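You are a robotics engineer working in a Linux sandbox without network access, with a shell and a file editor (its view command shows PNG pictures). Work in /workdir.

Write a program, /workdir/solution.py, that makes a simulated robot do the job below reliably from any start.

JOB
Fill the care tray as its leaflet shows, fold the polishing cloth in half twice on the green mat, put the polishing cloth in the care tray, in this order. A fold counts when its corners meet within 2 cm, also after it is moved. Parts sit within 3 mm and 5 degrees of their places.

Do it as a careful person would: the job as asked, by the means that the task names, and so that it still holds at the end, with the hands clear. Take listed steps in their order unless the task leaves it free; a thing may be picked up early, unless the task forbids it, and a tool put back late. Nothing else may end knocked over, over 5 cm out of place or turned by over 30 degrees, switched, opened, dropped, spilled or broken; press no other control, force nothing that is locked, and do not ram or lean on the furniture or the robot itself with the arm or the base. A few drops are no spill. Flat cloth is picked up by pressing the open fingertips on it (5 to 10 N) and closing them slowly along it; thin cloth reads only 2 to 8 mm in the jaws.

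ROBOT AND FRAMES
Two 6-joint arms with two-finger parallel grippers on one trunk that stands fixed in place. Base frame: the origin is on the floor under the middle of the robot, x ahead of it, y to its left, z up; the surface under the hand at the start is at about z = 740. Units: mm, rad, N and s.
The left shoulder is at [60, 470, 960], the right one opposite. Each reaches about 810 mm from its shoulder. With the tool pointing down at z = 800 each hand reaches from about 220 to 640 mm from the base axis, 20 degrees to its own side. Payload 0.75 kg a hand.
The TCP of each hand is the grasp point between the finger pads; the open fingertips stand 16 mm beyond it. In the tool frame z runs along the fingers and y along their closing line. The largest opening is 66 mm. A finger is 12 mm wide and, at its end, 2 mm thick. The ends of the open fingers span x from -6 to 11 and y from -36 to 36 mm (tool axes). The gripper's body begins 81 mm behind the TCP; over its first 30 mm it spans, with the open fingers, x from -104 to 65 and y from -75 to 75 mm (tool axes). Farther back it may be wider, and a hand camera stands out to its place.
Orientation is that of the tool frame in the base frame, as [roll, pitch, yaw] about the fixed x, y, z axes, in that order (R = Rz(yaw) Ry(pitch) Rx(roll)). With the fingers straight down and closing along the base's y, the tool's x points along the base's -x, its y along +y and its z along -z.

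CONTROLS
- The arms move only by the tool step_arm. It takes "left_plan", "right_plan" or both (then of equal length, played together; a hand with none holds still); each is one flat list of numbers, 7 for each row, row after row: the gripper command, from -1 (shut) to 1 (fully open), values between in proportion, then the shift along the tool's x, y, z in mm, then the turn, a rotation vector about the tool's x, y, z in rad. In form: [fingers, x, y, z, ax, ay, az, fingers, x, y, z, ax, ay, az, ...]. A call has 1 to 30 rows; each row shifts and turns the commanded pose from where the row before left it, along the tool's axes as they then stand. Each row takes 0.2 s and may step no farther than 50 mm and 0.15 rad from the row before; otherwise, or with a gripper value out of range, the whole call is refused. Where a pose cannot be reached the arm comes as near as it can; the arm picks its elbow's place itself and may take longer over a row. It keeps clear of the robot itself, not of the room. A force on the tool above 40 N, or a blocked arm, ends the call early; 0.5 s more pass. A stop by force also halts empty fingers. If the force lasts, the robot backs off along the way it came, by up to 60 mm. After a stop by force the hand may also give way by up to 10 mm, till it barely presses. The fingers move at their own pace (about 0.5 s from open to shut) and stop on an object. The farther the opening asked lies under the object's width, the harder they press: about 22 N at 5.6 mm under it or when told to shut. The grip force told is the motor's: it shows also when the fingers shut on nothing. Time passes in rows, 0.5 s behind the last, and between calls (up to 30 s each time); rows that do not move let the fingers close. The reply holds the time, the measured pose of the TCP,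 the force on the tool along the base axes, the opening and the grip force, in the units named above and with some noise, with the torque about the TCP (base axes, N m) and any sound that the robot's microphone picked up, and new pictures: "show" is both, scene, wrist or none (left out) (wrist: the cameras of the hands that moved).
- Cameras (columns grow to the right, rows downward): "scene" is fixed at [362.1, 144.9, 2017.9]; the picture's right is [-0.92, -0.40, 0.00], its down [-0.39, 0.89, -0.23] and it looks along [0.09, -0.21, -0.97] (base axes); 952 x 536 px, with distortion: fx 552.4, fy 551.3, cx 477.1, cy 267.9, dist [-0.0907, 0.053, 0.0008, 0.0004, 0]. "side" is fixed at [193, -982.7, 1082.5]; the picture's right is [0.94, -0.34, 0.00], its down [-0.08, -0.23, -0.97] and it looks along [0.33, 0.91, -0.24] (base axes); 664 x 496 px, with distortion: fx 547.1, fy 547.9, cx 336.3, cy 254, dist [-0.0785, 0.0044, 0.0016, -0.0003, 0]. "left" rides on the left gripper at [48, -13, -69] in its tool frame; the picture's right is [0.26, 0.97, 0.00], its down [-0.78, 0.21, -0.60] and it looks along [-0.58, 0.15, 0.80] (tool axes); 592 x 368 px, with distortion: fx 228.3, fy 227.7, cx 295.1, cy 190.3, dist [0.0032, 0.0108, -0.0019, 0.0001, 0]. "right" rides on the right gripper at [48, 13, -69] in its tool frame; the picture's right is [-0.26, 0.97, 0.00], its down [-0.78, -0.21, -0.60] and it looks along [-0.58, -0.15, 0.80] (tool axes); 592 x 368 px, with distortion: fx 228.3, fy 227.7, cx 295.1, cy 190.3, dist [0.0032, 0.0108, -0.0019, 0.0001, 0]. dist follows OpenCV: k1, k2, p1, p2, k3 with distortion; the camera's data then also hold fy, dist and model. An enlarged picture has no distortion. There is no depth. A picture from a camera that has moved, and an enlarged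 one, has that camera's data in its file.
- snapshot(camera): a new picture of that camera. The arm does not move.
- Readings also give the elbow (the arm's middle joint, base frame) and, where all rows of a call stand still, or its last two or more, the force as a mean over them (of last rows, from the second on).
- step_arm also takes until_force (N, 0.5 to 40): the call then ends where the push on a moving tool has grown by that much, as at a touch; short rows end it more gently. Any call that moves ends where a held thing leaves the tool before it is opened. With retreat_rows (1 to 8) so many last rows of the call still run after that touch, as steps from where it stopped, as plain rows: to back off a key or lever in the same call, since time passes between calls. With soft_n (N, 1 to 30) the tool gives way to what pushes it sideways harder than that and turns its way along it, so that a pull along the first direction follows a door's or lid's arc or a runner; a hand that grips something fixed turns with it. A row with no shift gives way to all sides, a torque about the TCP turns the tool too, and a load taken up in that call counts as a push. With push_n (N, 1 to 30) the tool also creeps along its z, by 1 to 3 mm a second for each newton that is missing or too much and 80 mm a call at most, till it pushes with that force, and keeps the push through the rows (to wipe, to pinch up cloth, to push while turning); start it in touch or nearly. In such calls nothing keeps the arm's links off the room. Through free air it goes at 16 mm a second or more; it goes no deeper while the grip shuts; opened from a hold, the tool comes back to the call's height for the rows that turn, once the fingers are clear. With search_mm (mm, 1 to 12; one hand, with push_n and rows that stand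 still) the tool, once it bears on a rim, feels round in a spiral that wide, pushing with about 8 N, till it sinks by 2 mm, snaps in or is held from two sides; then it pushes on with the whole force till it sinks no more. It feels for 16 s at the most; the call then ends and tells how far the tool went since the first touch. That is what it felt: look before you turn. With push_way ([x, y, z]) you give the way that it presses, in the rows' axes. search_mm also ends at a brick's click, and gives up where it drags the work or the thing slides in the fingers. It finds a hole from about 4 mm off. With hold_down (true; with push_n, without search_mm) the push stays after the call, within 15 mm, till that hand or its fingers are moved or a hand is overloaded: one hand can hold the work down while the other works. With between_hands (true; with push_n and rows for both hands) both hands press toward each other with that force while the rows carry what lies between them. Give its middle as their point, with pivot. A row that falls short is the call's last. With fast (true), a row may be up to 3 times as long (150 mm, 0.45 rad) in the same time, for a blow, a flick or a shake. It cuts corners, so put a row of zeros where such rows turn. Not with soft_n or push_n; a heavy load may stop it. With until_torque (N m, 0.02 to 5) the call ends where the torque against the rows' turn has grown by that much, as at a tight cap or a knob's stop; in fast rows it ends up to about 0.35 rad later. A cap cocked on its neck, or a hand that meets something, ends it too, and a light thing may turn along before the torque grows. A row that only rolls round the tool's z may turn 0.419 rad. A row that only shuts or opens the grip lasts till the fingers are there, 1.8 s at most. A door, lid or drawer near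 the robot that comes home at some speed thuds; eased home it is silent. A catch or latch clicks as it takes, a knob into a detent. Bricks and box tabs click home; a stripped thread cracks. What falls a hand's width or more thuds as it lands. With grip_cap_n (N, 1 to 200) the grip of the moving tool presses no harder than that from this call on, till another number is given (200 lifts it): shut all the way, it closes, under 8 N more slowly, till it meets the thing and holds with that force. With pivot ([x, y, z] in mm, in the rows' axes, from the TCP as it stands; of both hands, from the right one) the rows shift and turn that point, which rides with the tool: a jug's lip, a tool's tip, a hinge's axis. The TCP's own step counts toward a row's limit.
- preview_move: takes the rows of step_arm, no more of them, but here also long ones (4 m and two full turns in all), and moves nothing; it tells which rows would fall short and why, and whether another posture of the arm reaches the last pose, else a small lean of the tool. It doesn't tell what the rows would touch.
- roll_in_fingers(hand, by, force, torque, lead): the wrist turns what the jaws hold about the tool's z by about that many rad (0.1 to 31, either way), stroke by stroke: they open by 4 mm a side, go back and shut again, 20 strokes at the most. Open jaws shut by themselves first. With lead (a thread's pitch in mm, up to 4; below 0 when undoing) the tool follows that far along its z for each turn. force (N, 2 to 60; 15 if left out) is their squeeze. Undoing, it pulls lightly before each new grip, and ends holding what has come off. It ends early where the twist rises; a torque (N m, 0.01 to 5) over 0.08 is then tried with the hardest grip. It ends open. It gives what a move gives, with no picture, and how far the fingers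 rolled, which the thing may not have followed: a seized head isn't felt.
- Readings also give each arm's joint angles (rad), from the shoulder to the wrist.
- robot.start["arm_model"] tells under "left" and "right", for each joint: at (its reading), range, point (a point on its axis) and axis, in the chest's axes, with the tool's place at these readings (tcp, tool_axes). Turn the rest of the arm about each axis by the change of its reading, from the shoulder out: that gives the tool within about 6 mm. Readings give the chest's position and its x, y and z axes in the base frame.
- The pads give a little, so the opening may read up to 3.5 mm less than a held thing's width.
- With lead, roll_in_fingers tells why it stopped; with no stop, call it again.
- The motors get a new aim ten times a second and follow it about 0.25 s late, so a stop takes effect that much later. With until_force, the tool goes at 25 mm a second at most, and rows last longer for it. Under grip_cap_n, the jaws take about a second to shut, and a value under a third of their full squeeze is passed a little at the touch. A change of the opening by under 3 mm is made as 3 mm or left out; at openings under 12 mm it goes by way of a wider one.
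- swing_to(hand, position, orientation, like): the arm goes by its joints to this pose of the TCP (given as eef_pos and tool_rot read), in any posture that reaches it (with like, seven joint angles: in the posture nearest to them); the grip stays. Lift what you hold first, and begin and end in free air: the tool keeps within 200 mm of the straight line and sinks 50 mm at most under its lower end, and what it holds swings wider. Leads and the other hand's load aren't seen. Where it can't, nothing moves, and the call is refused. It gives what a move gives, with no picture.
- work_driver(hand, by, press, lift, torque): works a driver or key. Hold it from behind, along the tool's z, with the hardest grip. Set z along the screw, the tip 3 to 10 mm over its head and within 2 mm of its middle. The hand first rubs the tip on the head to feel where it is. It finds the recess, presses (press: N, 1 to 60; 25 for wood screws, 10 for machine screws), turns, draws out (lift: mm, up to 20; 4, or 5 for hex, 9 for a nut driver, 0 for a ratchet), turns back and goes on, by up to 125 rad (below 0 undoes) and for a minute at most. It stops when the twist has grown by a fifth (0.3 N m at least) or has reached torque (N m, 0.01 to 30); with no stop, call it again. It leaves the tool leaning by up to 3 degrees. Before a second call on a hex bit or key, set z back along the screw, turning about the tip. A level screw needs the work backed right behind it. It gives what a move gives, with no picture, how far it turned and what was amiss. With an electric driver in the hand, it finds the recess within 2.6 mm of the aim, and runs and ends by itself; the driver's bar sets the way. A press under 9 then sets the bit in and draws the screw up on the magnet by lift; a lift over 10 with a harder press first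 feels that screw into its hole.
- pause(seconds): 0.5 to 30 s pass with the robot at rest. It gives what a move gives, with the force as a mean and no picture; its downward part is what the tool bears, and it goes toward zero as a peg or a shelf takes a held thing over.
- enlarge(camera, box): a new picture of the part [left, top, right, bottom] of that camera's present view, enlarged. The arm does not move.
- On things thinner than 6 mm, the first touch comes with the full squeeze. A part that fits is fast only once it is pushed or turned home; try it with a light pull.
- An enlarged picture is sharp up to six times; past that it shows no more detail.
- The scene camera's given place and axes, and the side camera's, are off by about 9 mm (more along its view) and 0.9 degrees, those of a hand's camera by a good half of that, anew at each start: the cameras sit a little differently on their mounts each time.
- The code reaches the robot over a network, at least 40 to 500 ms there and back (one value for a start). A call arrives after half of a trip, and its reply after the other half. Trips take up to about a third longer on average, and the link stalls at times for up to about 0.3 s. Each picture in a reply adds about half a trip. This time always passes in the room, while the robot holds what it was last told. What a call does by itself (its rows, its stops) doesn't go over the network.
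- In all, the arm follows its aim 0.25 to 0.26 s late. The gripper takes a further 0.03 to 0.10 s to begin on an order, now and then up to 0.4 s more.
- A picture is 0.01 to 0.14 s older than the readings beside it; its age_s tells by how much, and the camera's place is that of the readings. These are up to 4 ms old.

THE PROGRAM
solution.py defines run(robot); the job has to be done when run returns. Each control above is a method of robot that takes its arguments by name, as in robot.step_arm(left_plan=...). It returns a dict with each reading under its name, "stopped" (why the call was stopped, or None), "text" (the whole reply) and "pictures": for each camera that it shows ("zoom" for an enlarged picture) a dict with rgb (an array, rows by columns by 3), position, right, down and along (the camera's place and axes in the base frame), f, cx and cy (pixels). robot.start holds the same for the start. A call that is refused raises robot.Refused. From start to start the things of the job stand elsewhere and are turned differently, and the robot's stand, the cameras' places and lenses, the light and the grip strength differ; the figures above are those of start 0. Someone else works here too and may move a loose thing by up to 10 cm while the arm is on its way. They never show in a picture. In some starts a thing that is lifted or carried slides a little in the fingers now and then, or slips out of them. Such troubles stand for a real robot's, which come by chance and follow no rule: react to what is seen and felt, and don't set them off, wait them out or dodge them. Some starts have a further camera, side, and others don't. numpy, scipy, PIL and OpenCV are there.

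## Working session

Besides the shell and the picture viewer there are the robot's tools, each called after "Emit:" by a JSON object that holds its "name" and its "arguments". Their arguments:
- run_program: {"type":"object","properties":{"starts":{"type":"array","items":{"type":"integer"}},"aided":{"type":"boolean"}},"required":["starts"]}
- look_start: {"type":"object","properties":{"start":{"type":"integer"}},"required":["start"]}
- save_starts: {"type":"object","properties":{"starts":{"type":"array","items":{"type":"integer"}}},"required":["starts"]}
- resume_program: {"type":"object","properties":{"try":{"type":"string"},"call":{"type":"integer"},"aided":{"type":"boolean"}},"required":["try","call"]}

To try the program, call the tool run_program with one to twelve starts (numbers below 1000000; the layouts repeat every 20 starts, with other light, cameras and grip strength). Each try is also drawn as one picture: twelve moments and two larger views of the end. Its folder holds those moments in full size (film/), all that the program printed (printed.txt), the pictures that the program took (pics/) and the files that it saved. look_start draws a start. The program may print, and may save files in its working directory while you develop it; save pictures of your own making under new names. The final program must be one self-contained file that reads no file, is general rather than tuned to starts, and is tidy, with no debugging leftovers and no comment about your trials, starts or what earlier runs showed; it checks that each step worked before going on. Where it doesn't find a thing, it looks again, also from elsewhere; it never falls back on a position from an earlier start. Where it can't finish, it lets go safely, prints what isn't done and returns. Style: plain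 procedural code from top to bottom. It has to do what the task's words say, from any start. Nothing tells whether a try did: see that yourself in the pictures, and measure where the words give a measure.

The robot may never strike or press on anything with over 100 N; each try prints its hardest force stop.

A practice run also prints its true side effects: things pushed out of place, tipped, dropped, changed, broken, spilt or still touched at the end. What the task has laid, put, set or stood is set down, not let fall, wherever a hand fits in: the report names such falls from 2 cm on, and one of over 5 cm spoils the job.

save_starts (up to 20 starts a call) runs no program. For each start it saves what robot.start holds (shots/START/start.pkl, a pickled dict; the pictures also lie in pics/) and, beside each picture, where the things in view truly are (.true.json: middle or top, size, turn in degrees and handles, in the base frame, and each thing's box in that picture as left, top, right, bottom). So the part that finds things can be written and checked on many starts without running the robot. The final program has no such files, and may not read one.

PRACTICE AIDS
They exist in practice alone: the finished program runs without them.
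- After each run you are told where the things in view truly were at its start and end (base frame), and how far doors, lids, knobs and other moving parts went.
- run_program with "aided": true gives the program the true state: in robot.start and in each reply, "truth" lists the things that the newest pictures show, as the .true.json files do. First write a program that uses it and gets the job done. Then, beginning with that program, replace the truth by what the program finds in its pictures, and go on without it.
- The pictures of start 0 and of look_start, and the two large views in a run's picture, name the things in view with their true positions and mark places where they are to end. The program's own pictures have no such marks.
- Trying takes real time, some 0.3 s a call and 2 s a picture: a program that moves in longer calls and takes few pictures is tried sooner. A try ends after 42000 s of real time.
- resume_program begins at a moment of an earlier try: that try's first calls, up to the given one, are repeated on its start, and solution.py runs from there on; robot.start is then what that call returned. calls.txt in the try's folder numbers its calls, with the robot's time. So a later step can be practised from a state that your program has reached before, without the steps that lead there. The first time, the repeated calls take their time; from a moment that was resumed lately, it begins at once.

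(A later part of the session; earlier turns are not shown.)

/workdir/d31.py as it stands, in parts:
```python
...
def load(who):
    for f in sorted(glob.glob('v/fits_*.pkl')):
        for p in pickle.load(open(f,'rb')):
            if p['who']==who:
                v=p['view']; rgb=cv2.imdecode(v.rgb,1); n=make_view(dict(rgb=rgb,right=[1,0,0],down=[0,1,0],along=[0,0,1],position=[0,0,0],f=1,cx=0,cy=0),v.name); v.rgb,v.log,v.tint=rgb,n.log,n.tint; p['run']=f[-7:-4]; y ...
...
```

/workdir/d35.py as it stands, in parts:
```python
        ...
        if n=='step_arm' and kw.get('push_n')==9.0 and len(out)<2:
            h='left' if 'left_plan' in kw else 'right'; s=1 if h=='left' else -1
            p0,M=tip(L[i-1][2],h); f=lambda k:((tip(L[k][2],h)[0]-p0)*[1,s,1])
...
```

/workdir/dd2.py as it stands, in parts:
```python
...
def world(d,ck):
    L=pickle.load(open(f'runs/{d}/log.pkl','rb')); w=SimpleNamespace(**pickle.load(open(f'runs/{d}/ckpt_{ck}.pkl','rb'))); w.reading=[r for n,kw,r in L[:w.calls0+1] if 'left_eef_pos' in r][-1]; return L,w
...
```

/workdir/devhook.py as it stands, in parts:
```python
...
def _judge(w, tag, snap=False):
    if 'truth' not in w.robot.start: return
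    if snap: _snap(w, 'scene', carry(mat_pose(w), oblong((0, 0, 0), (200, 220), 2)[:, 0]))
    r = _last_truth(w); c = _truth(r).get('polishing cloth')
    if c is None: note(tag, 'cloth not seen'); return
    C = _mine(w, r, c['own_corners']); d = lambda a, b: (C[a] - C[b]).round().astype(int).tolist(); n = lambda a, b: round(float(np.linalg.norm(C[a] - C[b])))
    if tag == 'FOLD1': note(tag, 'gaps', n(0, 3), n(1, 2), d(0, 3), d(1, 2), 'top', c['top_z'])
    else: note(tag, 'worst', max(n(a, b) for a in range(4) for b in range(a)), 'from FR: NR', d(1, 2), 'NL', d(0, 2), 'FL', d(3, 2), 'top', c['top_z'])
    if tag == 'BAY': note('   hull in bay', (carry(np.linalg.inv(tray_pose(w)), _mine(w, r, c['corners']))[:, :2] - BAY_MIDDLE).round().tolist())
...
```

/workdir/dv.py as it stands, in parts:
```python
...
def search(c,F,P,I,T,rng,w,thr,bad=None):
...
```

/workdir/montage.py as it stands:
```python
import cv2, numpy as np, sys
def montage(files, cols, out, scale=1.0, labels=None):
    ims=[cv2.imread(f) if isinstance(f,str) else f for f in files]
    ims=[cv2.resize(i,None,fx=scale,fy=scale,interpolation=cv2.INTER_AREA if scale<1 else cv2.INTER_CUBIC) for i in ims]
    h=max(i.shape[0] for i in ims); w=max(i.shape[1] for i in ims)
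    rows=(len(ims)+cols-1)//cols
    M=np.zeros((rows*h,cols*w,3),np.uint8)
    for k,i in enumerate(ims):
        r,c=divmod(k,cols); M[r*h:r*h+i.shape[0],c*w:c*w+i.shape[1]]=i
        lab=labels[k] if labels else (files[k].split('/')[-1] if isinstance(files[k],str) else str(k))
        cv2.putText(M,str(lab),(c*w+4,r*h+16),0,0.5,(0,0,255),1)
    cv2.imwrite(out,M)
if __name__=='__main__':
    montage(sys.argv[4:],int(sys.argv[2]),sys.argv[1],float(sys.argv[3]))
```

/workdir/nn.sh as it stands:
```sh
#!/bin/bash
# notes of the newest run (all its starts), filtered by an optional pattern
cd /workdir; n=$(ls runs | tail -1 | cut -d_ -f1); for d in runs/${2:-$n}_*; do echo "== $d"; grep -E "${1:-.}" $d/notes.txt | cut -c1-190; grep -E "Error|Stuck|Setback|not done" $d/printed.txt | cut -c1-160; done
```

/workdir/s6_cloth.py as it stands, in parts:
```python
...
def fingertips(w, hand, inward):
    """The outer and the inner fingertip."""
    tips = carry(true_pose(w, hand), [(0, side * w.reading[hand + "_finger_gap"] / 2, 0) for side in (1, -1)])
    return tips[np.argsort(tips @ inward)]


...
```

Emit:
{"name": "run_program", "arguments": {"starts": [164,190], "aided": true}}

```text
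start 164: the program ran to its end; ended at 821 s after 388 calls; force stops 0; side effects: none; picture: runs/089_start164/film.png
truly, at the start (base frame, mm): polish tin middle [411.0, 280.0, 758.0], turned -16.0 degrees; oil bottle middle [305.0, 204.0, 784.0], turned 141.0 degrees; wax brush middle [626.0, 303.0, 781.0], turned -102.0 degrees; beech touch up pen middle [500.0, 220.0, 792.0], turned -90.0 degrees; white touch up pen middle [500.0, 300.0, 792.0], turned -90.0 degrees; beech filler stick middle [534.0, 290.0, 770.0], turned -53.0 degrees; white filler stick middle [345.0, 358.0, 770.0], turned 68.0 degrees; polishing cloth middle [478.0, -18.0, 744.0], its own corners [[334.0, 118.0, 743.0], [335.0, -160.0, 743.0], [621.0, -145.0, 743.0], [622.0, 111.0, 743.0]], 94% lying open; green mat top [470.0, -15.0, 742.0], turned -90.0 degrees; care tray top [526.0, -320.0, 744.0], turned -90.0 degrees; small drawer box middle [570.0, 580.0, 762.0], turned -90.0 degrees; care tray middle [470.0, -320.0, 755.0], turned -90.0 degrees
truly, at the end (base frame, mm): polish tin middle [347.0, -255.0, 764.0], turned -52.0 degrees; oil bottle middle [396.0, -301.0, 790.0], turned 108.0 degrees; wax brush middle [331.0, -316.0, 787.0], turned 176.0 degrees; beech touch up pen middle [399.0, -356.0, 794.0], turned -130.0 degrees; white touch up pen middle [400.0, -401.0, 794.0], turned -110.0 degrees; beech filler stick middle [344.0, -357.0, 776.0], turned -90.0 degrees; white filler stick middle [345.0, -401.0, 776.0], turned 89.0 degrees; polishing cloth middle [527.0, -308.0, 752.0], its own corners [[598.0, -383.0, 759.0], [622.0, -224.0, 754.0], [592.0, -383.0, 745.0], [592.0, -394.0, 748.0]], 32% lying open; green mat top [470.0, -15.0, 742.0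], turned -90.0 degrees; care tray top [526.0, -320.0, 744.0], turned -90.0 degrees; riser side middle [365.0, -630.0, 780.0], turned 90.0 degrees; riser divider middle [435.0, -630.0, 780.0], turned 90.0 degrees; riser side middle [505.0, -630.0, 780.0], turned 90.0 degrees; small drawer box middle [570.0, 580.0, 762.0], turned -90.0 degrees; care tray middle [470.0, -321.0, 755.0], turned -90.0 degrees
cpu 30.9

start 190: the program ran to its end; ended at 939 s after 411 calls; force stops 0; side effects: none; picture: runs/089_start190/film.png
truly, at the start (base frame, mm): polish tin middle [328.0, 380.0, 758.0], turned -175.0 degrees; oil bottle middle [584.0, 407.0, 784.0], turned 143.0 degrees; wax brush middle [694.0, 265.0, 781.0], turned 14.0 degrees; beech touch up pen middle [500.0, 270.0, 792.0], turned -90.0 degrees; white touch up pen middle [500.0, 350.0, 792.0], turned -90.0 degrees; beech filler stick middle [383.0, 291.0, 770.0], turned -90.0 degrees; white filler stick middle [324.0, 458.0, 770.0], turned 32.0 degrees; polishing cloth middle [482.0, 60.0, 744.0], its own corners [[338.0, 196.0, 743.0], [339.0, -82.0, 743.0], [625.0, -67.0, 743.0], [626.0, 188.0, 743.0]], 95% lying open; green mat top [470.0, 35.0, 742.0], turned -90.0 degrees; care tray top [526.0, -270.0, 744.0], turned -90.0 degrees; care tray middle [470.0, -270.0, 755.0], turned -90.0 degrees; small drawer box middle [570.0, 630.0, 762.0], turned -90.0 degrees
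truly, at the end (base frame, mm): polish tin middle [347.0, -205.0, 764.0], turned 159.0 degrees; oil bottle middle [396.0, -249.0, 790.0], turned 42.0 degrees; wax brush middle [333.0, -267.0, 787.0], turned -85.0 degrees; beech touch up pen middle [400.0, -306.0, 794.0], turned -141.0 degrees; white touch up pen middle [400.0, -349.0, 794.0], turned -144.0 degrees; beech filler stick middle [346.0, -306.0, 776.0], turned -90.0 degrees; white filler stick middle [345.0, -350.0, 776.0], turned -90.0 degrees; polishing cloth middle [492.0, -206.0, 754.0], its own corners [[602.0, -311.0, 745.0], [479.0, -76.0, 743.0], [460.0, -94.0, 743.0], [528.0, -308.0, 745.0]], 47% lying open; green mat top [470.0, 35.0, 742.0], turned -90.0 degrees; care tray top [526.0, -270.0, 744.0], turned -90.0 degrees; riser side middle [365.0, -580.0, 780.0], turned 90.0 degrees; riser divider middle [435.0, -580.0, 780.0], turned 90.0 degrees; riser side middle [505.0, -580.0, 780.0], turned 90.0 degrees; small drawer box middle [570.0, 630.0, 762.0], turned -90.0 degrees; care tray middle [470.0, -270.0, 755.0], turned -90.0 degrees
Trying again: the polish tin slipped out of the left hand.
Trying again: the oil bottle slipped out of the left hand.
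Trying again: the oil bottle slipped out of the left hand.
Trying again: the white stick slipped out of the left hand.
Traceback (most recent call last):
  File "solution.py", line 1969, in run
    try: _run(lg)
         ~~~~^^^^
  File "solution.py", line 1942, in run
    persist(w, change_cloth, stow_cloth, "folded twice", "in the tray")
    ~~~~~~~^^^^^^^^^^^^^^^^^^^^^^^^^^^^^^^^^^^^^^^^^^^^^^^^^^^^^^^^^^^^
  File "solution.py", line 1890, in persist
    _persist(w, step, *arguments, **kw); w.step_no += 1; _save(w, f'step{w.step_no}')
    ~~~~~~~~^^^^^^^^^^^^^^^^^^^^^^^^^^^
  File "solution.py", line 1850, in persist
    return step(w, *arguments)
  File "solution.py", line 1841, in change_cloth
    raise Stuck(f"the cloth is {shape} instead of {after}")
<run_path>.Stuck: the cloth is folded once instead of in the tray
cpu 35.4
```

```bash
cd /workdir; ls runs | tail -8; ./nn.sh 'FOLD|fold 2|jog|swept|lifted|shut [0-9]|corner|drawn|BAY|carry|SETBACK|checkpoint step(9|1[0-9])|!!' 089 | sed -E 's/from FR: //; s/ top .*//' | cut -c1-150
```

```text
085_start186
085_start187
085_start188
085_start189
085_start190
085_start191
089_start164
089_start190
== runs/089_start164
   !! 275 stopped in row 12 (left hand): the held thing left the tool; the commanded pose is now the measured one
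   shut 2.1 20
   !! 280 stopped in row 12 (right hand): the held thing left the tool; the commanded pose is now the measured one
   shut 2.2 20
   !! short 289 out of reach, approached as far as the arm can: row 3 (row 3: the arm would meet the robot's body; short by 4.0 mm and 0.0 rad)
FOLD1 gaps 2 2 [-2, 0, -1] [1, 0, -2]
checkpoint step9 after call 293
fold 2: left lean 0 tilt 6 pull 90 length 288
   jog 1.7 [ 2.4 40.7] [0.7 6.7] 12.4
   !! 302 stopped in row 14 (left hand): the held thing left the tool; the commanded pose is now the measured one
   swept [17.5 31.7] [3.1 5.5] 0.9
   shut 5.7 22
   lifted 5.6 21
FOLD1 gaps 27 3 [3, -26, -7] [1, -2, -2]
FOLD2 worst 27 NR [1, -1, -2] NL [-4, 18, 17] FL [-3, 5, 3]
checkpoint step10 after call 312
   corner [[-6, 21], [-1, 2], [-2, 3], [-5, 8]]
   drawn [  2. -16.] [-2.8 -9.2 -0.4] z 4.7
   drawn [  2. -16.] [ -2.1 -14.   -0.3] z 4.7
   drawn [  2. -16.] [  1.5 -16.9  -0.3] z 4.7
FOLD2 sq1 worst 23 NR [1, 0, -2] NL [-6, 10, 18] FL [-4, -1, 4]
   corner [[-9, 11], [-2, 2], [-3, 2], [-7, 1]]
   drawn [ 5. -6.] [ 0.2 -0.  -0.5] z 4.8
   drawn [ 5. -6.] [ 0.3 -1.1 -0.4] z 4.8
   drawn [ 5. -6.] [ 2.7 -5.1 -0.3] z 4.8
FOLD2 sq2 worst 21 NR [-2, 2, -2] NL [-3, 8, 18] FL [-3, -4, 4]
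   corner [[-5, 12], [-4, 6], [-2, 4], [-5, 0]]
   drawn [ 1. -7.] [-2.  -3.2 -0.3] z 4.9
   drawn [ 1. -7.] [-2.4 -4.3 -0.3] z 4.9
   drawn [ 1. -7.] [-2.2 -4.6 -0.2] z 4.9
FOLD2 sq3 worst 22 NR [0, 5, -2] NL [-3, -3, 18] FL [-2, -14, 4]
   corner [[-5, 11], [-3, 19], [-3, 14], [-4, 0]]
checkpoint step11 after call 364
carry: lean 0.0 overhang 0.0
   jog 2.9 [ 2.1 40.4] [0.7 6.3] 7.3
   !! 375 stopped in row 14 (right hand): the held thing left the tool; the commanded pose is now the measured one
   swept [19.  32.7] [3.5 8. ] 1.4
   shut 3.0 20
   lifted 3.0 21
BAY worst 173 NR [29, 159, 9] NL [6, 0, 14] FL [0, -11, 3]
checkpoint step12 after call 388
== runs/089_start190
   !! 61 stopped in row 5 (left hand): the held thing left the tool; the commanded pose is now the measured one
SETBACK the polish tin slipped out of the left hand 62
   !! 131 stopped in row 6 (left hand): the held thing left the tool; the commanded pose is now the measured one
SETBACK the oil bottle slipped out of the left hand 132
   !! 141 stopped in row 6 (left hand): the held thing left the tool; the commanded pose is now the measured one
SETBACK the oil bottle slipped out of the left hand 142
   !! 270 stopped in row 13 (left hand): the held thing left the tool; the commanded pose is now the measured one
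SETBACK the white stick slipped out of the left hand 271
   !! 311 stopped in row 9 (left hand): the held thing left the tool; the commanded pose is now the measured one
   !! 312 stopped in row 7 (left hand): the held thing left the tool; the commanded pose is now the measured one
   shut 2.5 18
   shut 2.1 23
FOLD1 gaps 2 3 [-2, 0, -1] [0, 2, -2]
checkpoint step9 after call 338
fold 2: left lean 0 tilt 0 pull 60 length 288
   jog 1.4 [ 0.9 38.8] [1. 7.] 10.9
   swept [21.8 35. ] [1.3 4.9] 18.2
   shut 6.3 12
   lifted 6.3 13
FOLD1 gaps 2 2 [1, -1, -1] [0, 0, -2]
FOLD2 worst 16 NR [0, 1, -2] NL [-6, 14, 6] FL [-6, 9, 3]
checkpoint step10 after call 364
   corner [[-7, 15], [-1, 2], [-1, 1], [-7, 10]]
   drawn [  3. -10.] [-1.3 -3.9 -0.4] z 5.2
   drawn [  3. -10.] [-1.  -7.1 -0.2] z 5.2
   drawn [  3. -10.] [-0.3 -9.  -0.1] z 5.2
FOLD2 sq1 worst 8 NR [-1, 2, -2] NL [-1, 2, 6] FL [-1, 0, 3]
   corner [[-3, 3], [-3, 3], [-2, 1], [-3, 1]]
checkpoint step11 after call 386
carry: lean 0.0 overhang -0.8
   jog 2.9 [-2.2 36.7] [1.1 7. ] 13.2
   !! 400 stopped in row 16 (right hand): the held thing left the tool; the commanded pose is now the measured one
   swept [21.7 34.3] [4.6 8.3] 1.3
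   shut 10.8 21
   lifted 10.8 20
BAY worst 265 NR [19, 18, 0] NL [140, -218, 2] FL [66, -215, 2]
    raise Stuck(f"the cloth is {shape} instead of {after}")
<run_path>.Stuck: the cloth is folded once instead of in the tray
```

```bash
cd /workdir && cat > d40.py <<'E'
import sys,pickle,cv2,numpy as np
from montage import montage
# d40.py run starts kinds cols [tags]: corner pictures
ims=[]
for s in sys.argv[2].split(','):
    for e in pickle.load(open(f'runs/{sys.argv[1]}_start{s}/corn.pkl','rb')):
        if e['kind'] in sys.argv[3].split(',') and (len(sys.argv)<6 or str(e['tag']) in sys.argv[5]):
            im=cv2.imdecode(e['png'],1)[...,::-1]; im=cv2.resize(im,(400,240),interpolation=cv2.INTER_AREA)
            cv2.putText(im,f"{s} {e['tag']} {e['kind']}",(30,14),0,.45,(255,255,255),1); ims.append(im)
montage(ims,int(sys.argv[4]),'v/a.png')
E
python3 d40.py 089 164,190 scene,y0,y90 3 013
```

```text
(no output)
```

View /workdir/v/a.png

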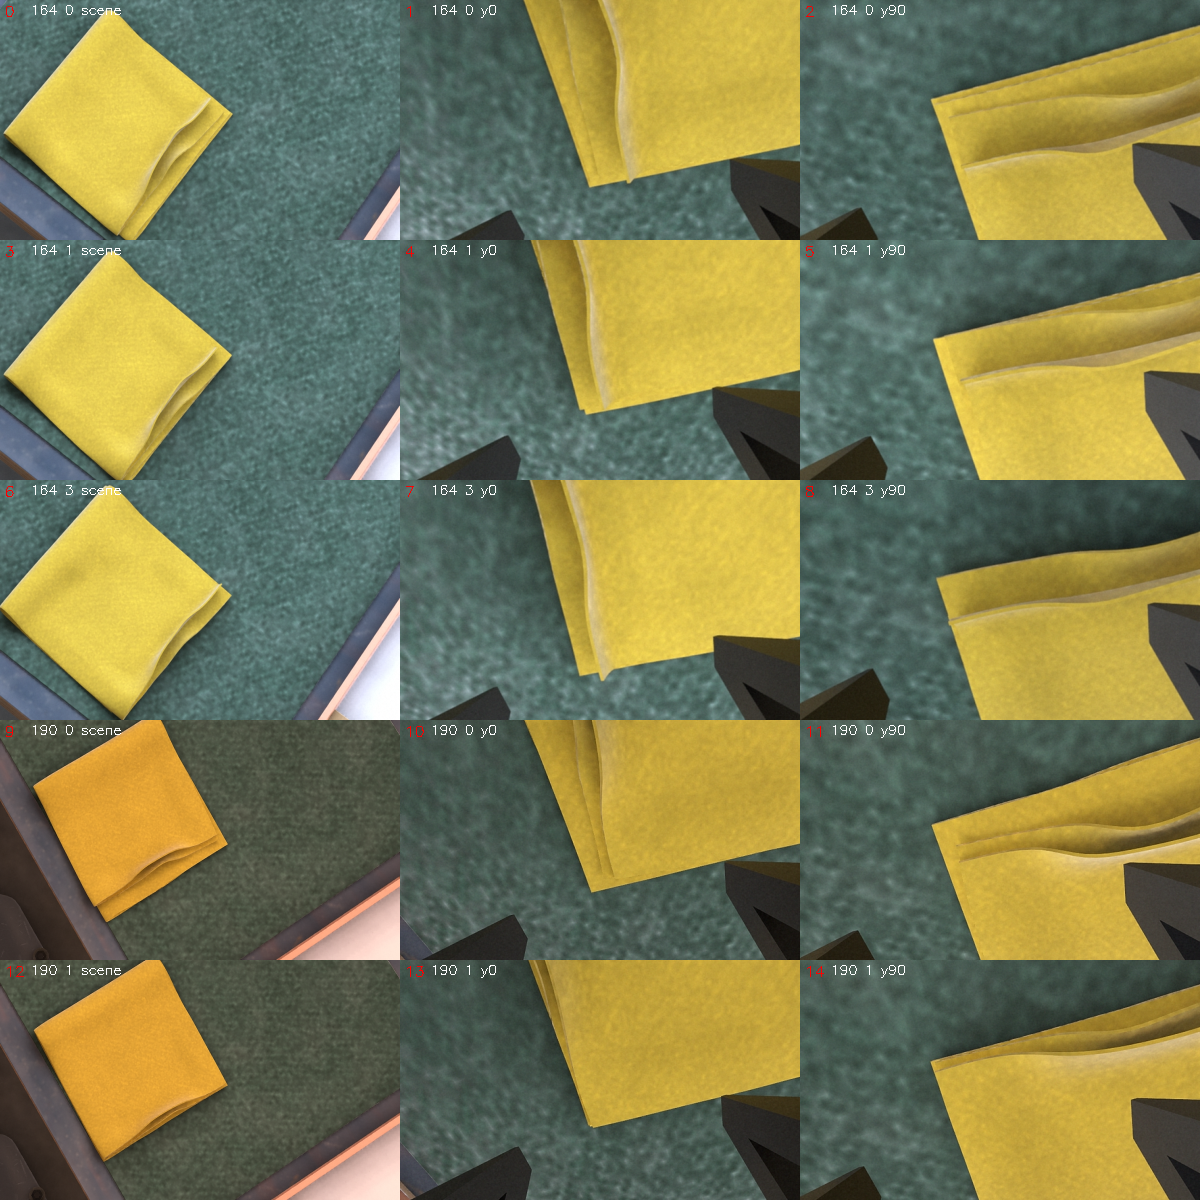

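```bash
cd /workdir && cat > d41.py <<'E'
import glob,re,sys
for f in sorted(glob.glob('runs/0*/notes.txt')):
    n=int(f[5:8])
    if n<int(sys.argv[1]): continue
    T=open(f).read()
    key='carry: lean' if sys.argv[2]=='4' else 'fold 2:'
    if key not in T: continue
    S=T[T.index(key):]
    if sys.argv[2]=='2' and 'carry: lean' in S: S=S[:S.index('carry: lean')]
    g=lambda p:(re.findall(p,S) or [''])[0]
    pre=(re.findall(r'FOLD2.*worst \d+ from FR: (.*) top',T) or [''])[-1 if sys.argv[2]=='4' else 0]
    print(f[5:8],f.split('start')[1][:3].strip('/n'), g(r'overhang (\S+)') if sys.argv[2]=='4' else g(r'fold 2: (\w)')+g(r'lean (\d+)'),'jog',g(r'jog (\S+ \[.*?\])'),'stop',g(r'(?s)jog.*?row (\d+).*?swept') if re.search(r'jog[^\n]*\n[^\n]*!!',S) else '-','sw',g(r'swept (.*)'),'shut',g(r'shut (\S+ \d+)'),'|',re.sub(r', ',',',pre) if sys.argv[2]=='2' else 'BAY '+g(r'BAY worst (\d+)'))
E
python3 d41.py 76 4 | sed 's/  */ /g'
```

```text
076 120 -0.0 jog 3.2 [ 2.2 39.8] stop 14 sw [17. 30.9] [2. 6.4] 5.3 shut 4.2 8 | BAY 12
076 121 14.6 jog 3.3 [ 0.6 37.3] stop 16 sw [20.8 32.6] [5.3 8.2] 1.1 shut 5.3 27 | BAY 28
076 122 -2.0 jog 3.1 [ 0. 38.1] stop 16 sw [26.8 39.1] [2.3 7.4] -1.0 shut 3.6 27 | BAY 8
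076 123 -2.3 jog 1.8 [-0.5 38.2] stop - sw [26.3 38.8] [1. 5.1] 17.3 shut 4.0 33 | BAY 15
076 125 -4.0 jog 2.9 [ 0.3 38.8] stop 16 sw [25.4 39.6] [4.8 9.5] 0.7 shut 5.4 23 | BAY 29
076 126 -1.6 jog 2.7 [-2. 36.7] stop 15 sw [28.3 42.5] [1. 6.5] 7.3 shut 5.0 24 | BAY 14
076 127 5.5 jog 2.8 [ 2.1 39.8] stop 7 sw [16. 30.7] [4.3 9. ] 0.6 shut 3.9 33 | BAY 22
076 129 1.9 jog 2.4 [-1.2 37.5] stop - sw [25.4 37.4] [1.3 5.8] 15.2 shut 3.5 33 | BAY 11
076 130 -2.3 jog 2.4 [-3.4 35.7] stop - sw [28. 41.6] [1.9 7.1] 14.6 shut 6.8 12 | BAY 17
076 133 2.2 jog 2.3 [-0.9 37.3] stop 16 sw [23.2 35.8] [5.8 9.2] 1.6 shut 3.7 31 | BAY 9
076 136 -1.7 jog 2.9 [ 2.2 40.6] stop - sw [24.2 36.2] [2.2 7.1] 11.2 shut 3.6 29 | BAY 16
079 126 17.0 jog 1.6 [ 0.1 35.4] stop - sw [25.7 40.8] [0.8 5.5] 16.0 shut 11.5 24 | BAY 32
080 136 -1.7 jog 3.0 [-1.4 37.8] stop 16 sw [21.8 36. ] [5.2 9.5] 1.9 shut 6.8 19 | BAY 18
081 145 -2.2 jog 2.9 [-0.5 38.1] stop 16 sw [24.8 36.8] [1.3 6. ] 1.6 shut 3.7 21 | BAY 12
082 161 -1.2 jog 2.5 [ 3.5 41. ] stop 14 sw [22.4 33.7] [6.3 9.1] 0.8 shut 4.2 21 | BAY 182
082 163 -2.7 jog 2.5 [ 2.1 40.1] stop - sw [24.8 37.3] [0.7 5.4] 17.6 shut 4.6 30 | BAY 13
082 167 0.0 jog 3.2 [ 3.7 41.1] stop 14 sw [22.1 33.9] [5.1 8. ] 1.0 shut 3.7 33 | BAY 16
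082 168 -1.8 jog 2.6 [-3.5 33.8] stop 18 sw [23.7 36.2] [5.8 9.6] 1.3 shut 3.9 22 | BAY 17
082 170 -2.0 jog 2.9 [ 2.1 40.2] stop 4 sw [26.8 40. ] [1.3 6.7] 12.9 shut 3.9 21 | BAY 30
082 171 -1.0 jog 2.7 [-2.3 36.3] stop 17 sw [20.4 35.4] [4.6 8.5] 1.0 shut 3.6 34 | BAY 28
082 173 2.3 jog 2.8 [-0.7 38. ] stop 16 sw [22.3 35. ] [6. 9.7] 0.9 shut 3.7 20 | BAY 13
082 175 -1.5 jog 2.7 [-0.9 37.6] stop 16 sw [24.2 36.5] [5.8 9.3] 1.4 shut 3.6 27 | BAY 13
082 179 -2.2 jog 2.9 [ 1.5 40. ] stop 14 sw [22.4 35.3] [1.3 6.1] 1.7 shut 3.6 33 | BAY 36
085 182 -0.6 jog 2.4 [ 1.8 40.2] stop 3 sw [25.1 37.8] [1.6 6.4] 17.0 shut 4.8 33 | BAY 21
085 183 -1.4 jog 2.7 [-2.1 35.9] stop 17 sw [22.2 34.2] [5.2 8.8] 1.5 shut 3.5 33 | BAY 20
085 184 -1.5 jog 2.5 [ 0.6 39.1] stop - sw [24.3 38.2] [2.5 7.7] 14.8 shut 3.8 33 | BAY 21
085 185 -1.9 jog 2.9 [ 1. 39.7] stop 15 sw [17.3 32.1] [2.8 7.5] 0.5 shut 7.4 15 | BAY 13
085 186 -1.1 jog 3.1 [-0.4 38.7] stop 16 sw [28.9 42. ] [2.2 7.9] -0.5 shut 3.7 33 | BAY 24
085 187 1.8 jog 3.0 [-0. 38.4] stop 16 sw [24.5 37.8] [2.5 7.5] 2.1 shut 4.6 26 | BAY 18
085 188 -1.5 jog 2.7 [-3.2 34.7] stop - sw [22.3 35.8] [2.5 7.5] 20.3 shut 4.3 32 | BAY 10
085 189 -1.6 jog 2.6 [-0.7 38.2] stop - sw [26.6 40.8] [1.4 7. ] 14.5 shut 5.9 10 | BAY 25
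085 191 3.1 jog 3.4 [-0.8 37.4] stop 16 sw [24.2 36.4] [2.5 8. ] -0.8 shut 3.6 32 | BAY 24
089 164 0.0 jog 2.9 [ 2.1 40.4] stop 14 sw [19. 32.7] [3.5 8. ] 1.4 shut 3.0 20 | BAY 173
089 190 -0.8 jog 2.9 [-2.2 36.7] stop 16 sw [21.7 34.3] [4.6 8.3] 1.3 shut 10.8 21 | BAY 265
```

```bash
cd /workdir && cat > d42.py <<'E'
import pickle,sys,re,numpy as np
np.set_printoptions(precision=1,suppress=True,linewidth=200)
for d in sys.argv[1:]:
    L=pickle.load(open(f'runs/{d}/log.pkl','rb'))
    ks=[k for k,(n,kw,r) in enumerate(L) if n=='step_arm' and kw.get('push_n')==9.0]; k0=ks[-1]
    print('==',d)
    for k in range(k0-2,k0+4):
        n,kw,r=L[k]
        if n!='step_arm': continue
        P=np.array(kw['right_plan']).reshape(-1,7)
        print(k,len(P),kw.get('push_n'),'t',r['time_s'],'pos',np.array(r['right_eef_pos']),'F',r['right_force'],'gap',r['right_finger_gap'],r['right_finger_force'],'|',r['text'].split('\n')[0][:170] if k==k0 else '')
        if k==k0 and d==sys.argv[1]: print(np.c_[(P[:,0]+1)*33,P[:,1:4],np.degrees(P[:,4:])]); print(r['text'][:700])
E
python3 d42.py 089_start190 085_start186 085_start188 085_start183
```

```text
== 089_start190
398 5 3.5 t 903.5 pos [370.3 -36.  759.6] F [1.4, 2.2, 5.9] gap 51.5 0.0 | 
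399 10 3.5 t 906.4 pos [370.1 -35.1 759.2] F [-2.3, -4.1, 13.2] gap 39.3 2.7 | 
400 16 9.0 t 910.4 pos [371.  -26.3 760.8] F [-1.9, -4.2, 1.3] gap 13.1 3.1 | time_s: 910.4
[[38.  -0.2  0.5  0.1 -0.4  0.  -0. ]
 [38.   0.   0.  -0.   0.  -0.   0. ]
 [38.   0.   0.   0.   0.  -0.   0. ]
 [38.   0.   0.   0.   0.  -0.   0. ]
 [38.   0.   0.   0.   0.  -0.   0. ]
 [38.  -0.5  0.9  1.   4.1 -0.1  0.1]
 [38.  -0.   0.   0.  -0.  -0.   0. ]
 [38.   0.   0.   0.  -0.  -0.   0. ]
 [34.7  0.   3.   0.2 -0.5  0.   0. ]
 [31.3  0.   3.   0.3 -0.6  0.   0. ]
 [28.   0.1  1.5  0.2 -0.7  0.  -0. ]
 [24.6  0.1  1.4  0.2 -1.   0.  -0. ]
 [21.3  0.3  1.   0.2 -2.4  0.1 -0. ]
 [17.9  0.5  0.7  0.4 -3.4  0.1 -0.1]
 [14.6  1.2 -0.5  0.7 -8.1  0.3 -0.1]
 [14.6  0.   0.  -0.  -0.   0.   0. ]]
time_s: 910.4
left_eef_pos: [250.6, 579.4, 999.1]
left_tool_rot: [3.14, -0.054, -3.07]
left_force: [-0.1, 0.6, 0.5]
left_wrist_torque: [-0.01, 0.01, 0.0]
left_finger_gap: 32.1
left_finger_force: 0.1
left_joint angles: [-0.499, -0.408, 0.0, 2.182, -0.024, 1.417, -0.424]
left_elbow: [4.0, 439.0, 1259.1]
right_eef_pos: [371.0, -26.3, 760.8]
right_tool_rot: [2.883, 0.011, 3.117]
right_force: [-1.9, -4.2, 1.3]
right_wrist_torque: [0.03, -0.03, 0.0]
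right_finger_gap: 13.1
right_finger_force: 3.1
right_joint angles: [0.906, 0.791, 0.0, 1.401, 0.216, 0.745, 0.784]
right_elbow: [217.1, -269.0, 1128.9]
right joints allow a turn about the tool's z of: [2.269, -3.84]
chest position: [-0.1, -0.2, 959.8]

401 5 1.0 t 914.0 pos [372.6 -25.5 757.2] F [-1.3, -2.1, 7.4] gap 10.8 21.0 | 
402 4 None t 915.7 pos [370.5 -26.2 760.5] F [-1.3, -1.4, -1.0] gap 10.8 20.3 | 
403 13 None t 919.5 pos [372.6   5.8 908. ] F [0.9, 2.3, -1.1] gap 10.8 20.5 | 
== 085_start186
114 5 3.5 t 232.0 pos [ 383.3 -104.8  760.2] F [-0.9, -1.7, 12.0] gap 52.0 0.1 | 
115 10 3.5 t 234.7 pos [ 383.3 -106.1  760.8] F [-3.7, -6.5, 11.3] gap 39.4 3.4 | 
116 16 9.0 t 239.1 pos [386.8 -95.9 761.6] F [0.6, 0.6, -0.5] gap 14.3 0.0 | time_s: 239.1
117 5 1.0 t 241.2 pos [386.9 -95.5 761.4] F [0.1, 1.0, 4.6] gap 3.7 32.7 | 
118 4 None t 242.7 pos [384.7 -95.2 764.2] F [-0.1, -0.1, -3.0] gap 3.7 33.2 | 
119 13 None t 246.0 pos [377.8 -68.  917.2] F [0.6, 1.3, -3.7] gap 3.7 33.2 | 
== 085_start188
115 5 3.5 t 274.1 pos [378.8 -18.1 762.9] F [1.7, 2.5, 10.5] gap 51.9 0.0 | 
116 10 3.5 t 277.1 pos [379.2 -17.  762.6] F [-1.7, -4.4, 12.7] gap 38.2 2.0 | 
117 18 9.0 t 281.7 pos [382.2  -6.  762.5] F [-6.9, -13.0, 20.3] gap 14.4 4.5 | time_s: 281.7
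118 5 1.0 t 283.6 pos [379.    2.7 766.4] F [-2.1, -1.1, 4.2] gap 4.3 31.6 | 
119 4 None t 285.3 pos [379.8   6.7 775.3] F [-0.2, 0.2, -0.8] gap 3.5 31.9 | 
120 12 None t 288.7 pos [378.1  23.5 911.3] F [0.4, 0.2, -1.6] gap 3.5 31.5 | 
== 085_start183
117 5 3.5 t 243.2 pos [391.6 -61.  760. ] F [-0.5, -0.4, 7.4] gap 51.8 0.1 | 
118 10 3.5 t 245.9 pos [393.7 -61.  761.3] F [-1.9, -2.2, 10.7] gap 38.5 2.2 | 
119 17 9.0 t 250.0 pos [396.1 -52.9 764.6] F [-3.1, -2.9, 1.5] gap 12.5 0.1 | time_s: 250.0
120 5 1.0 t 251.8 pos [392.2 -48.  765. ] F [-2.5, -1.5, 4.0] gap 3.5 33.2 | 
121 4 None t 253.2 pos [393.9 -47.5 771.9] F [-1.4, -0.7, -1.0] gap 3.5 33.2 | 
122 13 None t 256.5 pos [392.5 -21.5 911.3] F [-0.6, 0.2, -2.5] gap 3.5 33.2 | 
```

```bash
cd /workdir && python3 d41.py 76 2 | sed -E 's/  */ /g; s/\[ /[/g' | grep -v "jog  stop" | awk '{print}' | cut -c1-170
```

```text
076 120 r24 jog 1.1 [-1. 37.4] stop - sw [25.7 39.7] [5.6 9. ] 7.0 shut 5.0 28 | NR [1,0,-2] NL [-5,3,14] FL [-2,-3,4]
076 121 l0 jog 1.5 [-3.7 35.3] stop 17 sw [28.6 42.1] [1.6 5.7] 2.1 shut 2.9 27 | NR [-2,-7,-1] NL [-10,-4,16] FL [-5,-26,1]
076 122 l0 jog 1.7 [6. 43.3] stop - sw [21.7 35.5] [1.3 5.4] 19.5 shut 4.7 27 | NR [-1,0,-2] NL [-8,4,11] FL [-7,-1,5]
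076 123 l0 jog 1.5 [4.5 42.6] stop - sw [27.4 40.7] [0.9 4.7] 11.9 shut 5.5 24 | NR [-1,-4,-1] NL [-2,6,9] FL [-5,-10,7]
076 125 l0 jog 1.7 [0.2 39. ] stop - sw [27.1 41.6] [0.8 5.3] 11.0 shut 6.7 14 | NR [-1,3,-2] NL [-37,16,23] FL [-9,-5,6]
076 126 l0 jog 1.5 [-2.4 36.1] stop - sw [22.1 35.4] [1.3 5.2] 19.6 shut 3.7 24 | NR [2,-1,-2] NL [-15,-2,13] FL [-7,-9,3]
076 127 l0 jog 1.6 [0.4 38.6] stop - sw [21.7 35.4] [1.6 5.7] 18.3 shut 7.5 15 | NR [-1,-3,-2] NL [-21,2,5] FL [-14,-13,5]
076 129 l0 jog 1.7 [1.5 40.1] stop - sw [21.5 35. ] [0.8 4.9] 19.6 shut 4.2 33 | NR [0,-1,-2] NL [-8,-8,7] FL [-7,-12,2]
076 130 l0 jog 1.3 [-0.3 38. ] stop - sw [22.8 35.7] [1.4 4.8] 18.7 shut 4.3 34 | NR [-1,-3,-1] NL [-15,3,11] FL [-14,-3,4]
076 133 l0 jog 1.6 [-1.9 36.7] stop 16 sw [19.6 32.3] [1.3 5. ] 1.0 shut 4.6 31 | NR [-1,-2,-1] NL [-5,-2,7] FL [-2,-7,4]
076 136 l0 jog 1.9 [0.9 38.7] stop - sw [27.8 41.5] [1.4 5.9] 8.3 shut 4.7 29 | NR [-1,-3,-2] NL [-6,9,15] FL [-10,-5,2]
081 145 l0 jog 1.0 [1.8 39.5] stop - sw [25. 38.5] [1. 4.3] 15.9 shut 6.1 21 | NR [0,0,-2] NL [-4,6,12] FL [-3,0,5]
082 161 l0 jog 1.6 [0.1 38.4] stop 16 sw [23.2 36.3] [3.1 5.5] 1.2 shut 9.1 20 | NR [-2,-2,-1] NL [28,156,-2] FL [-9,8,5]
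082 163 l0 jog 1.0 [3. 41.4] stop - sw [23.3 36.2] [0.4 3.6] 16.0 shut 6.5 16 | NR [0,-6,-2] NL [-13,8,3] FL [-3,-7,3]
082 167 l0 jog 1.0 [0.1 37.5] stop - sw [23.7 37.1] [1.8 5.2] 16.5 shut 6.5 19 | NR [0,-3,-2] NL [-20,3,12] FL [-19,-9,5]
082 168 l0 jog 2.1 [2.4 40.1] stop - sw [22.1 34.5] [1. 5.] 19.3 shut 4.7 33 | NR [-6,-9,-1] NL [-6,1,8] FL [-8,-14,6]
082 170 l0 jog 1.4 [-9. 31.] stop - sw [25.9 39.1] [2.4 6.3] 18.4 shut 4.8 21 | NR [0,-5,-2] NL [-17,7,9] FL [-9,-7,8]
082 171 l0 jog 1.4 [0. 38.2] stop - sw [24.1 38. ] [0.9 4.8] 20.9 shut 3.3 25 | NR [-24,-13,1] NL [-14,4,13] FL [-6,-19,8]
082 173 l0 jog 1.6 [0.1 38. ] stop 16 sw [19.8 32.9] [1.9 5.6] 1.8 shut 3.1 32 | NR [0,-5,-2] NL [-15,0,10] FL [-2,-12,7]
082 175 l0 jog 1.4 [1.1 39.5] stop - sw [25.4 38.7] [0.6 4.3] 16.9 shut 5.1 27 | NR [-1,-2,-2] NL [-6,2,9] FL [-5,-4,4]
082 179 l0 jog 1.6 [-3.1 35.6] stop - sw [24.6 37.8] [1.3 5.2] 14.1 shut 3.9 33 | NR [-1,-4,-2] NL [-8,6,12] FL [-4,-10,5]
085 182 l0 jog 1.7 [-0.3 38.4] stop 16 sw [22.2 34.8] [3.5 5.7] 1.2 shut 2.7 33 | NR [-1,-5,-2] NL [-19,5,10] FL [-3,-5,12]
085 183 l6 jog 1.1 [4.2 41.7] stop - sw [23. 37.] [1.6 5.3] 16.2 shut 3.0 33 | NR [-3,-10,-1] NL [-9,2,6] FL [-4,-16,7]
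085 184 l0 jog 1.4 [-0.2 37.9] stop - sw [22.2 35.4] [1.1 4.8] 18.8 shut 4.3 33 | NR [0,4,-2] NL [-31,6,14] FL [-3,-5,4]
085 185 l0 jog 1.2 [-2.2 36.5] stop - sw [28. 40.6] [1. 4.6] 12.3 shut 6.7 10 | NR [0,-3,-1] NL [-2,5,8] FL [-1,0,4]
085 186 l0 jog 1.6 [0.3 38. ] stop 16 sw [22.6 35.5] [3.4 6.5] 1.0 shut 4.1 34 | NR [-9,-9,-1] NL [-13,16,10] FL [-5,-3,10]
085 187 l0 jog 1.8 [1.2 39.1] stop 16 sw [15.6 29.9] [3.1 6.2] 0.7 shut 2.9 26 | NR [0,-4,-2] NL [-13,7,5] FL [-8,-13,5]
085 188 l0 jog 1.5 [5.3 42.7] stop - sw [23.1 36.2] [0.7 4.5] 17.6 shut 4.7 32 | NR [0,-2,-2] NL [-7,-2,9] FL [-7,-7,5]
085 189 l0 jog 1.6 [2.5 40.3] stop - sw [21.4 37. ] [1.5 6.1] 21.3 shut 3.3 28 | NR [-2,-6,-1] NL [-10,8,6] FL [-2,-7,3]
085 191 l0 jog 1.6 [1.7 39.2] stop - sw [21.4 34.8] [1.1 4.9] 18.5 shut 3.4 11 | NR [-2,-8,-1] NL [-8,-1,5] FL [-7,-17,6]
089 164 l0 jog 1.7 [2.4 40.7] stop 14 sw [17.5 31.7] [3.1 5.5] 0.9 shut 5.7 22 | NR [1,-1,-2] NL [-4,18,17] FL [-3,5,3]
089 190 l0 jog 1.4 [0.9 38.8] stop - sw [21.8 35. ] [1.3 4.9] 18.2 shut 6.3 12 | NR [0,1,-2] NL [-6,14,6] FL [-6,9,3]
```

```bash
cd /workdir && cat > d43.py <<'E'
from dd2 import *
import re,os
for d in sorted(glob.glob('runs/076*')+glob.glob('runs/08[1259]*')):
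    ck=[c for c in ('fold1','step9') if os.path.exists(f'{d}/ckpt_{c}.pkl')]
    if not ck or not os.path.exists(d+'/log.pkl'): continue
    try: L,w=world(d[5:],ck[0])
    except Exception as e: continue
    T=open(d+'/notes.txt').read(); m=re.search(r'FOLD2 worst \d+ from FR: NR (\[.*?\]) NL (\[.*?\]) FL (\[.*?\])',T)
    if not m: continue
    NR,NL,FL=(np.array(eval(x)) for x in m.groups())
    ks=[k for k,(n,kw,r) in enumerate(L) if k>w.calls0 and n=='step_arm' and kw.get('push_n')==1.0]
    k=ks[0]; hand='left' if 'left_plan' in L[k][1] else 'right'; inward=np.array([0,-1.,0]); out=[]
    j=[i for i in range(k) if L[i][1].get('push_n')==3.5][-1]; w.reading=L[j][2]; o0=fingertips(w,hand,inward)[0]
    for i in (k-1,k):
        w.reading=L[i][2]; t=fingertips(w,hand,inward); out+=[f"y {(t[0]-o0)@inward:5.1f} x {(t[0]-o0)[0]:4.1f} z {t[0,2]-o0[2]:4.1f} {t[1,2]-o0[2]:4.1f} F {w.reading[hand+'_force'][2]:4.1f} gap {w.reading[hand+'_finger_gap']:4.1f}"]
    print(d[5:].replace('_start',' '),'S' if L[k-1][2]['stopped'] else ' ',' | '.join(out),'| diff',(NL-FL)[1],'s',-NR[1],'NLz',NL[2])
E
python3 d43.py
```

```text
076 120   y  26.7 x -1.2 z  0.2  3.5 F  7.0 gap 14.4 | y  33.6 x -2.1 z  0.2  1.5 F  6.0 gap  5.0 | diff 6 s 0 NLz 14
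076 121 S y  32.4 x -0.5 z  0.5  4.5 F  2.1 gap 14.1 | y  36.7 x  0.4 z  1.7  2.5 F  4.0 gap  2.9 | diff 22 s 7 NLz 16
076 122   y  15.8 x  0.2 z -0.1  4.1 F 19.5 gap 14.4 | y  25.1 x -0.4 z  1.1  2.4 F  3.4 gap  4.7 | diff 5 s 0 NLz 11
076 123   y  22.8 x  1.5 z  0.4  4.3 F 11.9 gap 13.9 | y  26.4 x  1.3 z  3.3  5.3 F  3.9 gap  7.4 | diff 16 s 4 NLz 9
076 125   y  26.9 x  2.2 z  0.4  4.8 F 11.0 gap 15.2 | y  32.5 x  1.1 z  0.3  2.5 F  3.7 gap  7.2 | diff 21 s -3 NLz 23
076 126   y  24.5 x  0.3 z  0.3  4.3 F 19.6 gap 13.9 | y  37.7 x -2.5 z  1.7  3.1 F  3.2 gap  4.7 | diff 7 s 1 NLz 13
076 127   y  21.3 x  1.5 z  0.4  4.4 F 18.3 gap 14.3 | y  32.7 x -0.9 z  1.6  3.8 F  4.0 gap  7.5 | diff 15 s 3 NLz 5
076 129   y  19.9 x -0.5 z  0.4  4.5 F 19.6 gap 14.1 | y  29.7 x -2.0 z  4.2  5.4 F  0.2 gap  4.2 | diff 4 s 1 NLz 7
076 130   y  23.2 x -0.4 z  0.1  3.5 F 18.7 gap 13.3 | y  34.9 x -0.3 z  1.7  2.9 F  3.7 gap  4.3 | diff 6 s 3 NLz 11
076 133 S y  21.5 x  3.2 z  0.4  4.2 F  1.0 gap 13.3 | y  25.0 x  3.6 z  0.3  2.0 F  1.7 gap  6.2 | diff 5 s 2 NLz 7
076 136   y  26.9 x  3.2 z  0.5  5.0 F  8.3 gap 14.4 | y  31.2 x  1.9 z  1.0  2.5 F  2.4 gap  4.7 | diff 14 s 3 NLz 15
081 145   y  23.2 x  1.7 z  0.2  3.5 F 15.9 gap 13.9 | y  31.5 x  1.1 z  0.2  1.7 F  7.0 gap  6.1 | diff 6 s 0 NLz 12
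082 161 S y  23.2 x  1.0 z  2.4  4.9 F  1.2 gap 13.3 | y  26.5 x  2.1 z  0.3  2.0 F  7.7 gap  9.1 | diff 148 s 2 NLz -2
082 163   y  20.3 x  1.0 z -0.2  3.0 F 16.0 gap 13.3 | y  26.7 x -1.4 z  2.0  3.6 F  4.7 gap  6.5 | diff 15 s 6 NLz 3
082 167   y  23.6 x  1.3 z -0.3  3.2 F 16.5 gap 13.9 | y  30.2 x  0.5 z  2.0  3.6 F  3.4 gap  6.5 | diff 12 s 3 NLz 12
082 168   y  19.8 x -0.0 z  0.8  4.9 F 19.3 gap 13.0 | y  27.8 x -0.1 z  2.8  4.8 F  3.0 gap  6.5 | diff 15 s 9 NLz 8
082 170   y  34.9 x  1.1 z  0.1  4.0 F 18.4 gap 13.8 | y  46.9 x -1.6 z  3.7  5.3 F  2.3 gap  5.5 | diff 14 s 5 NLz 9
082 171   y  24.0 x -1.3 z  0.2  4.1 F 20.9 gap 14.5 | y  38.2 x -3.3 z  3.2  4.3 F  3.7 gap  4.0 | diff 23 s 13 NLz 13
082 173 S y  19.7 x  0.7 z  0.3  4.1 F  1.8 gap 13.6 | y  29.1 x -0.2 z  4.9  5.7 F  3.8 gap  3.1 | diff 12 s 5 NLz 10
082 175   y  24.3 x  2.0 z -0.1  3.6 F 16.9 gap 13.8 | y  33.1 x -0.1 z  0.3  2.1 F  4.7 gap  6.5 | diff 6 s 2 NLz 9
082 179   y  27.8 x  1.3 z  0.4  4.3 F 14.1 gap 13.7 | y  40.8 x -3.8 z  4.2  5.4 F  3.0 gap  3.9 | diff 16 s 4 NLz 12
085 182 S y  22.4 x  0.3 z  2.7  4.9 F  1.2 gap 12.8 | y  27.5 x  0.7 z  1.6  2.1 F  2.9 gap  2.7 | diff 10 s 5 NLz 10
085 183   y  18.9 x  0.9 z  0.1  3.8 F 16.2 gap 14.5 | y  27.8 x -0.8 z  2.2  3.5 F  3.0 gap  5.0 | diff 18 s 10 NLz 6
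085 184   y  22.4 x  1.4 z -0.1  3.6 F 18.8 gap 13.7 | y  33.3 x -0.7 z  0.3  2.0 F  2.6 gap  6.0 | diff 11 s -4 NLz 14
085 185   y  30.2 x -0.1 z  0.1  3.6 F 12.3 gap 13.1 | y  35.7 x -2.1 z  0.3  2.2 F  5.9 gap  6.9 | diff 5 s 3 NLz 8
085 186 S y  22.3 x  0.1 z  3.0  6.1 F  1.0 gap 13.3 | y  27.7 x  0.1 z  3.7  4.6 F  7.6 gap  4.1 | diff 19 s 9 NLz 10
085 187 S y  14.4 x  1.4 z  1.2  4.4 F  0.7 gap 14.6 | y  20.6 x  3.2 z  1.5  2.2 F  5.4 gap  2.9 | diff 20 s 4 NLz 5
085 188   y  17.8 x  1.1 z  0.1  3.9 F 17.6 gap 13.7 | y  24.8 x  1.0 z  0.9  2.2 F  4.5 gap  4.7 | diff 5 s 2 NLz 9
085 189   y  19.0 x  0.3 z  0.5  5.1 F 21.3 gap 16.2 | y  32.7 x -3.3 z  6.0  7.0 F  6.9 gap  3.3 | diff 15 s 6 NLz 6
085 191   y  19.7 x  0.6 z -0.2  3.6 F 18.5 gap 13.9 | y  29.4 x -1.3 z  4.4  5.8 F  3.1 gap  5.0 | diff 16 s 8 NLz 5
089 164 S y  15.1 x -0.6 z  2.4  4.8 F  0.9 gap 14.4 | y  19.2 x  0.8 z  1.2  2.2 F  3.8 gap  5.7 | diff 13 s 1 NLz 17
089 190   y  20.9 x  0.4 z  0.3  3.9 F 18.2 gap 13.7 | y  30.3 x -1.0 z  0.5  2.4 F  5.8 gap  6.8 | diff 5 s -1 NLz 6
```

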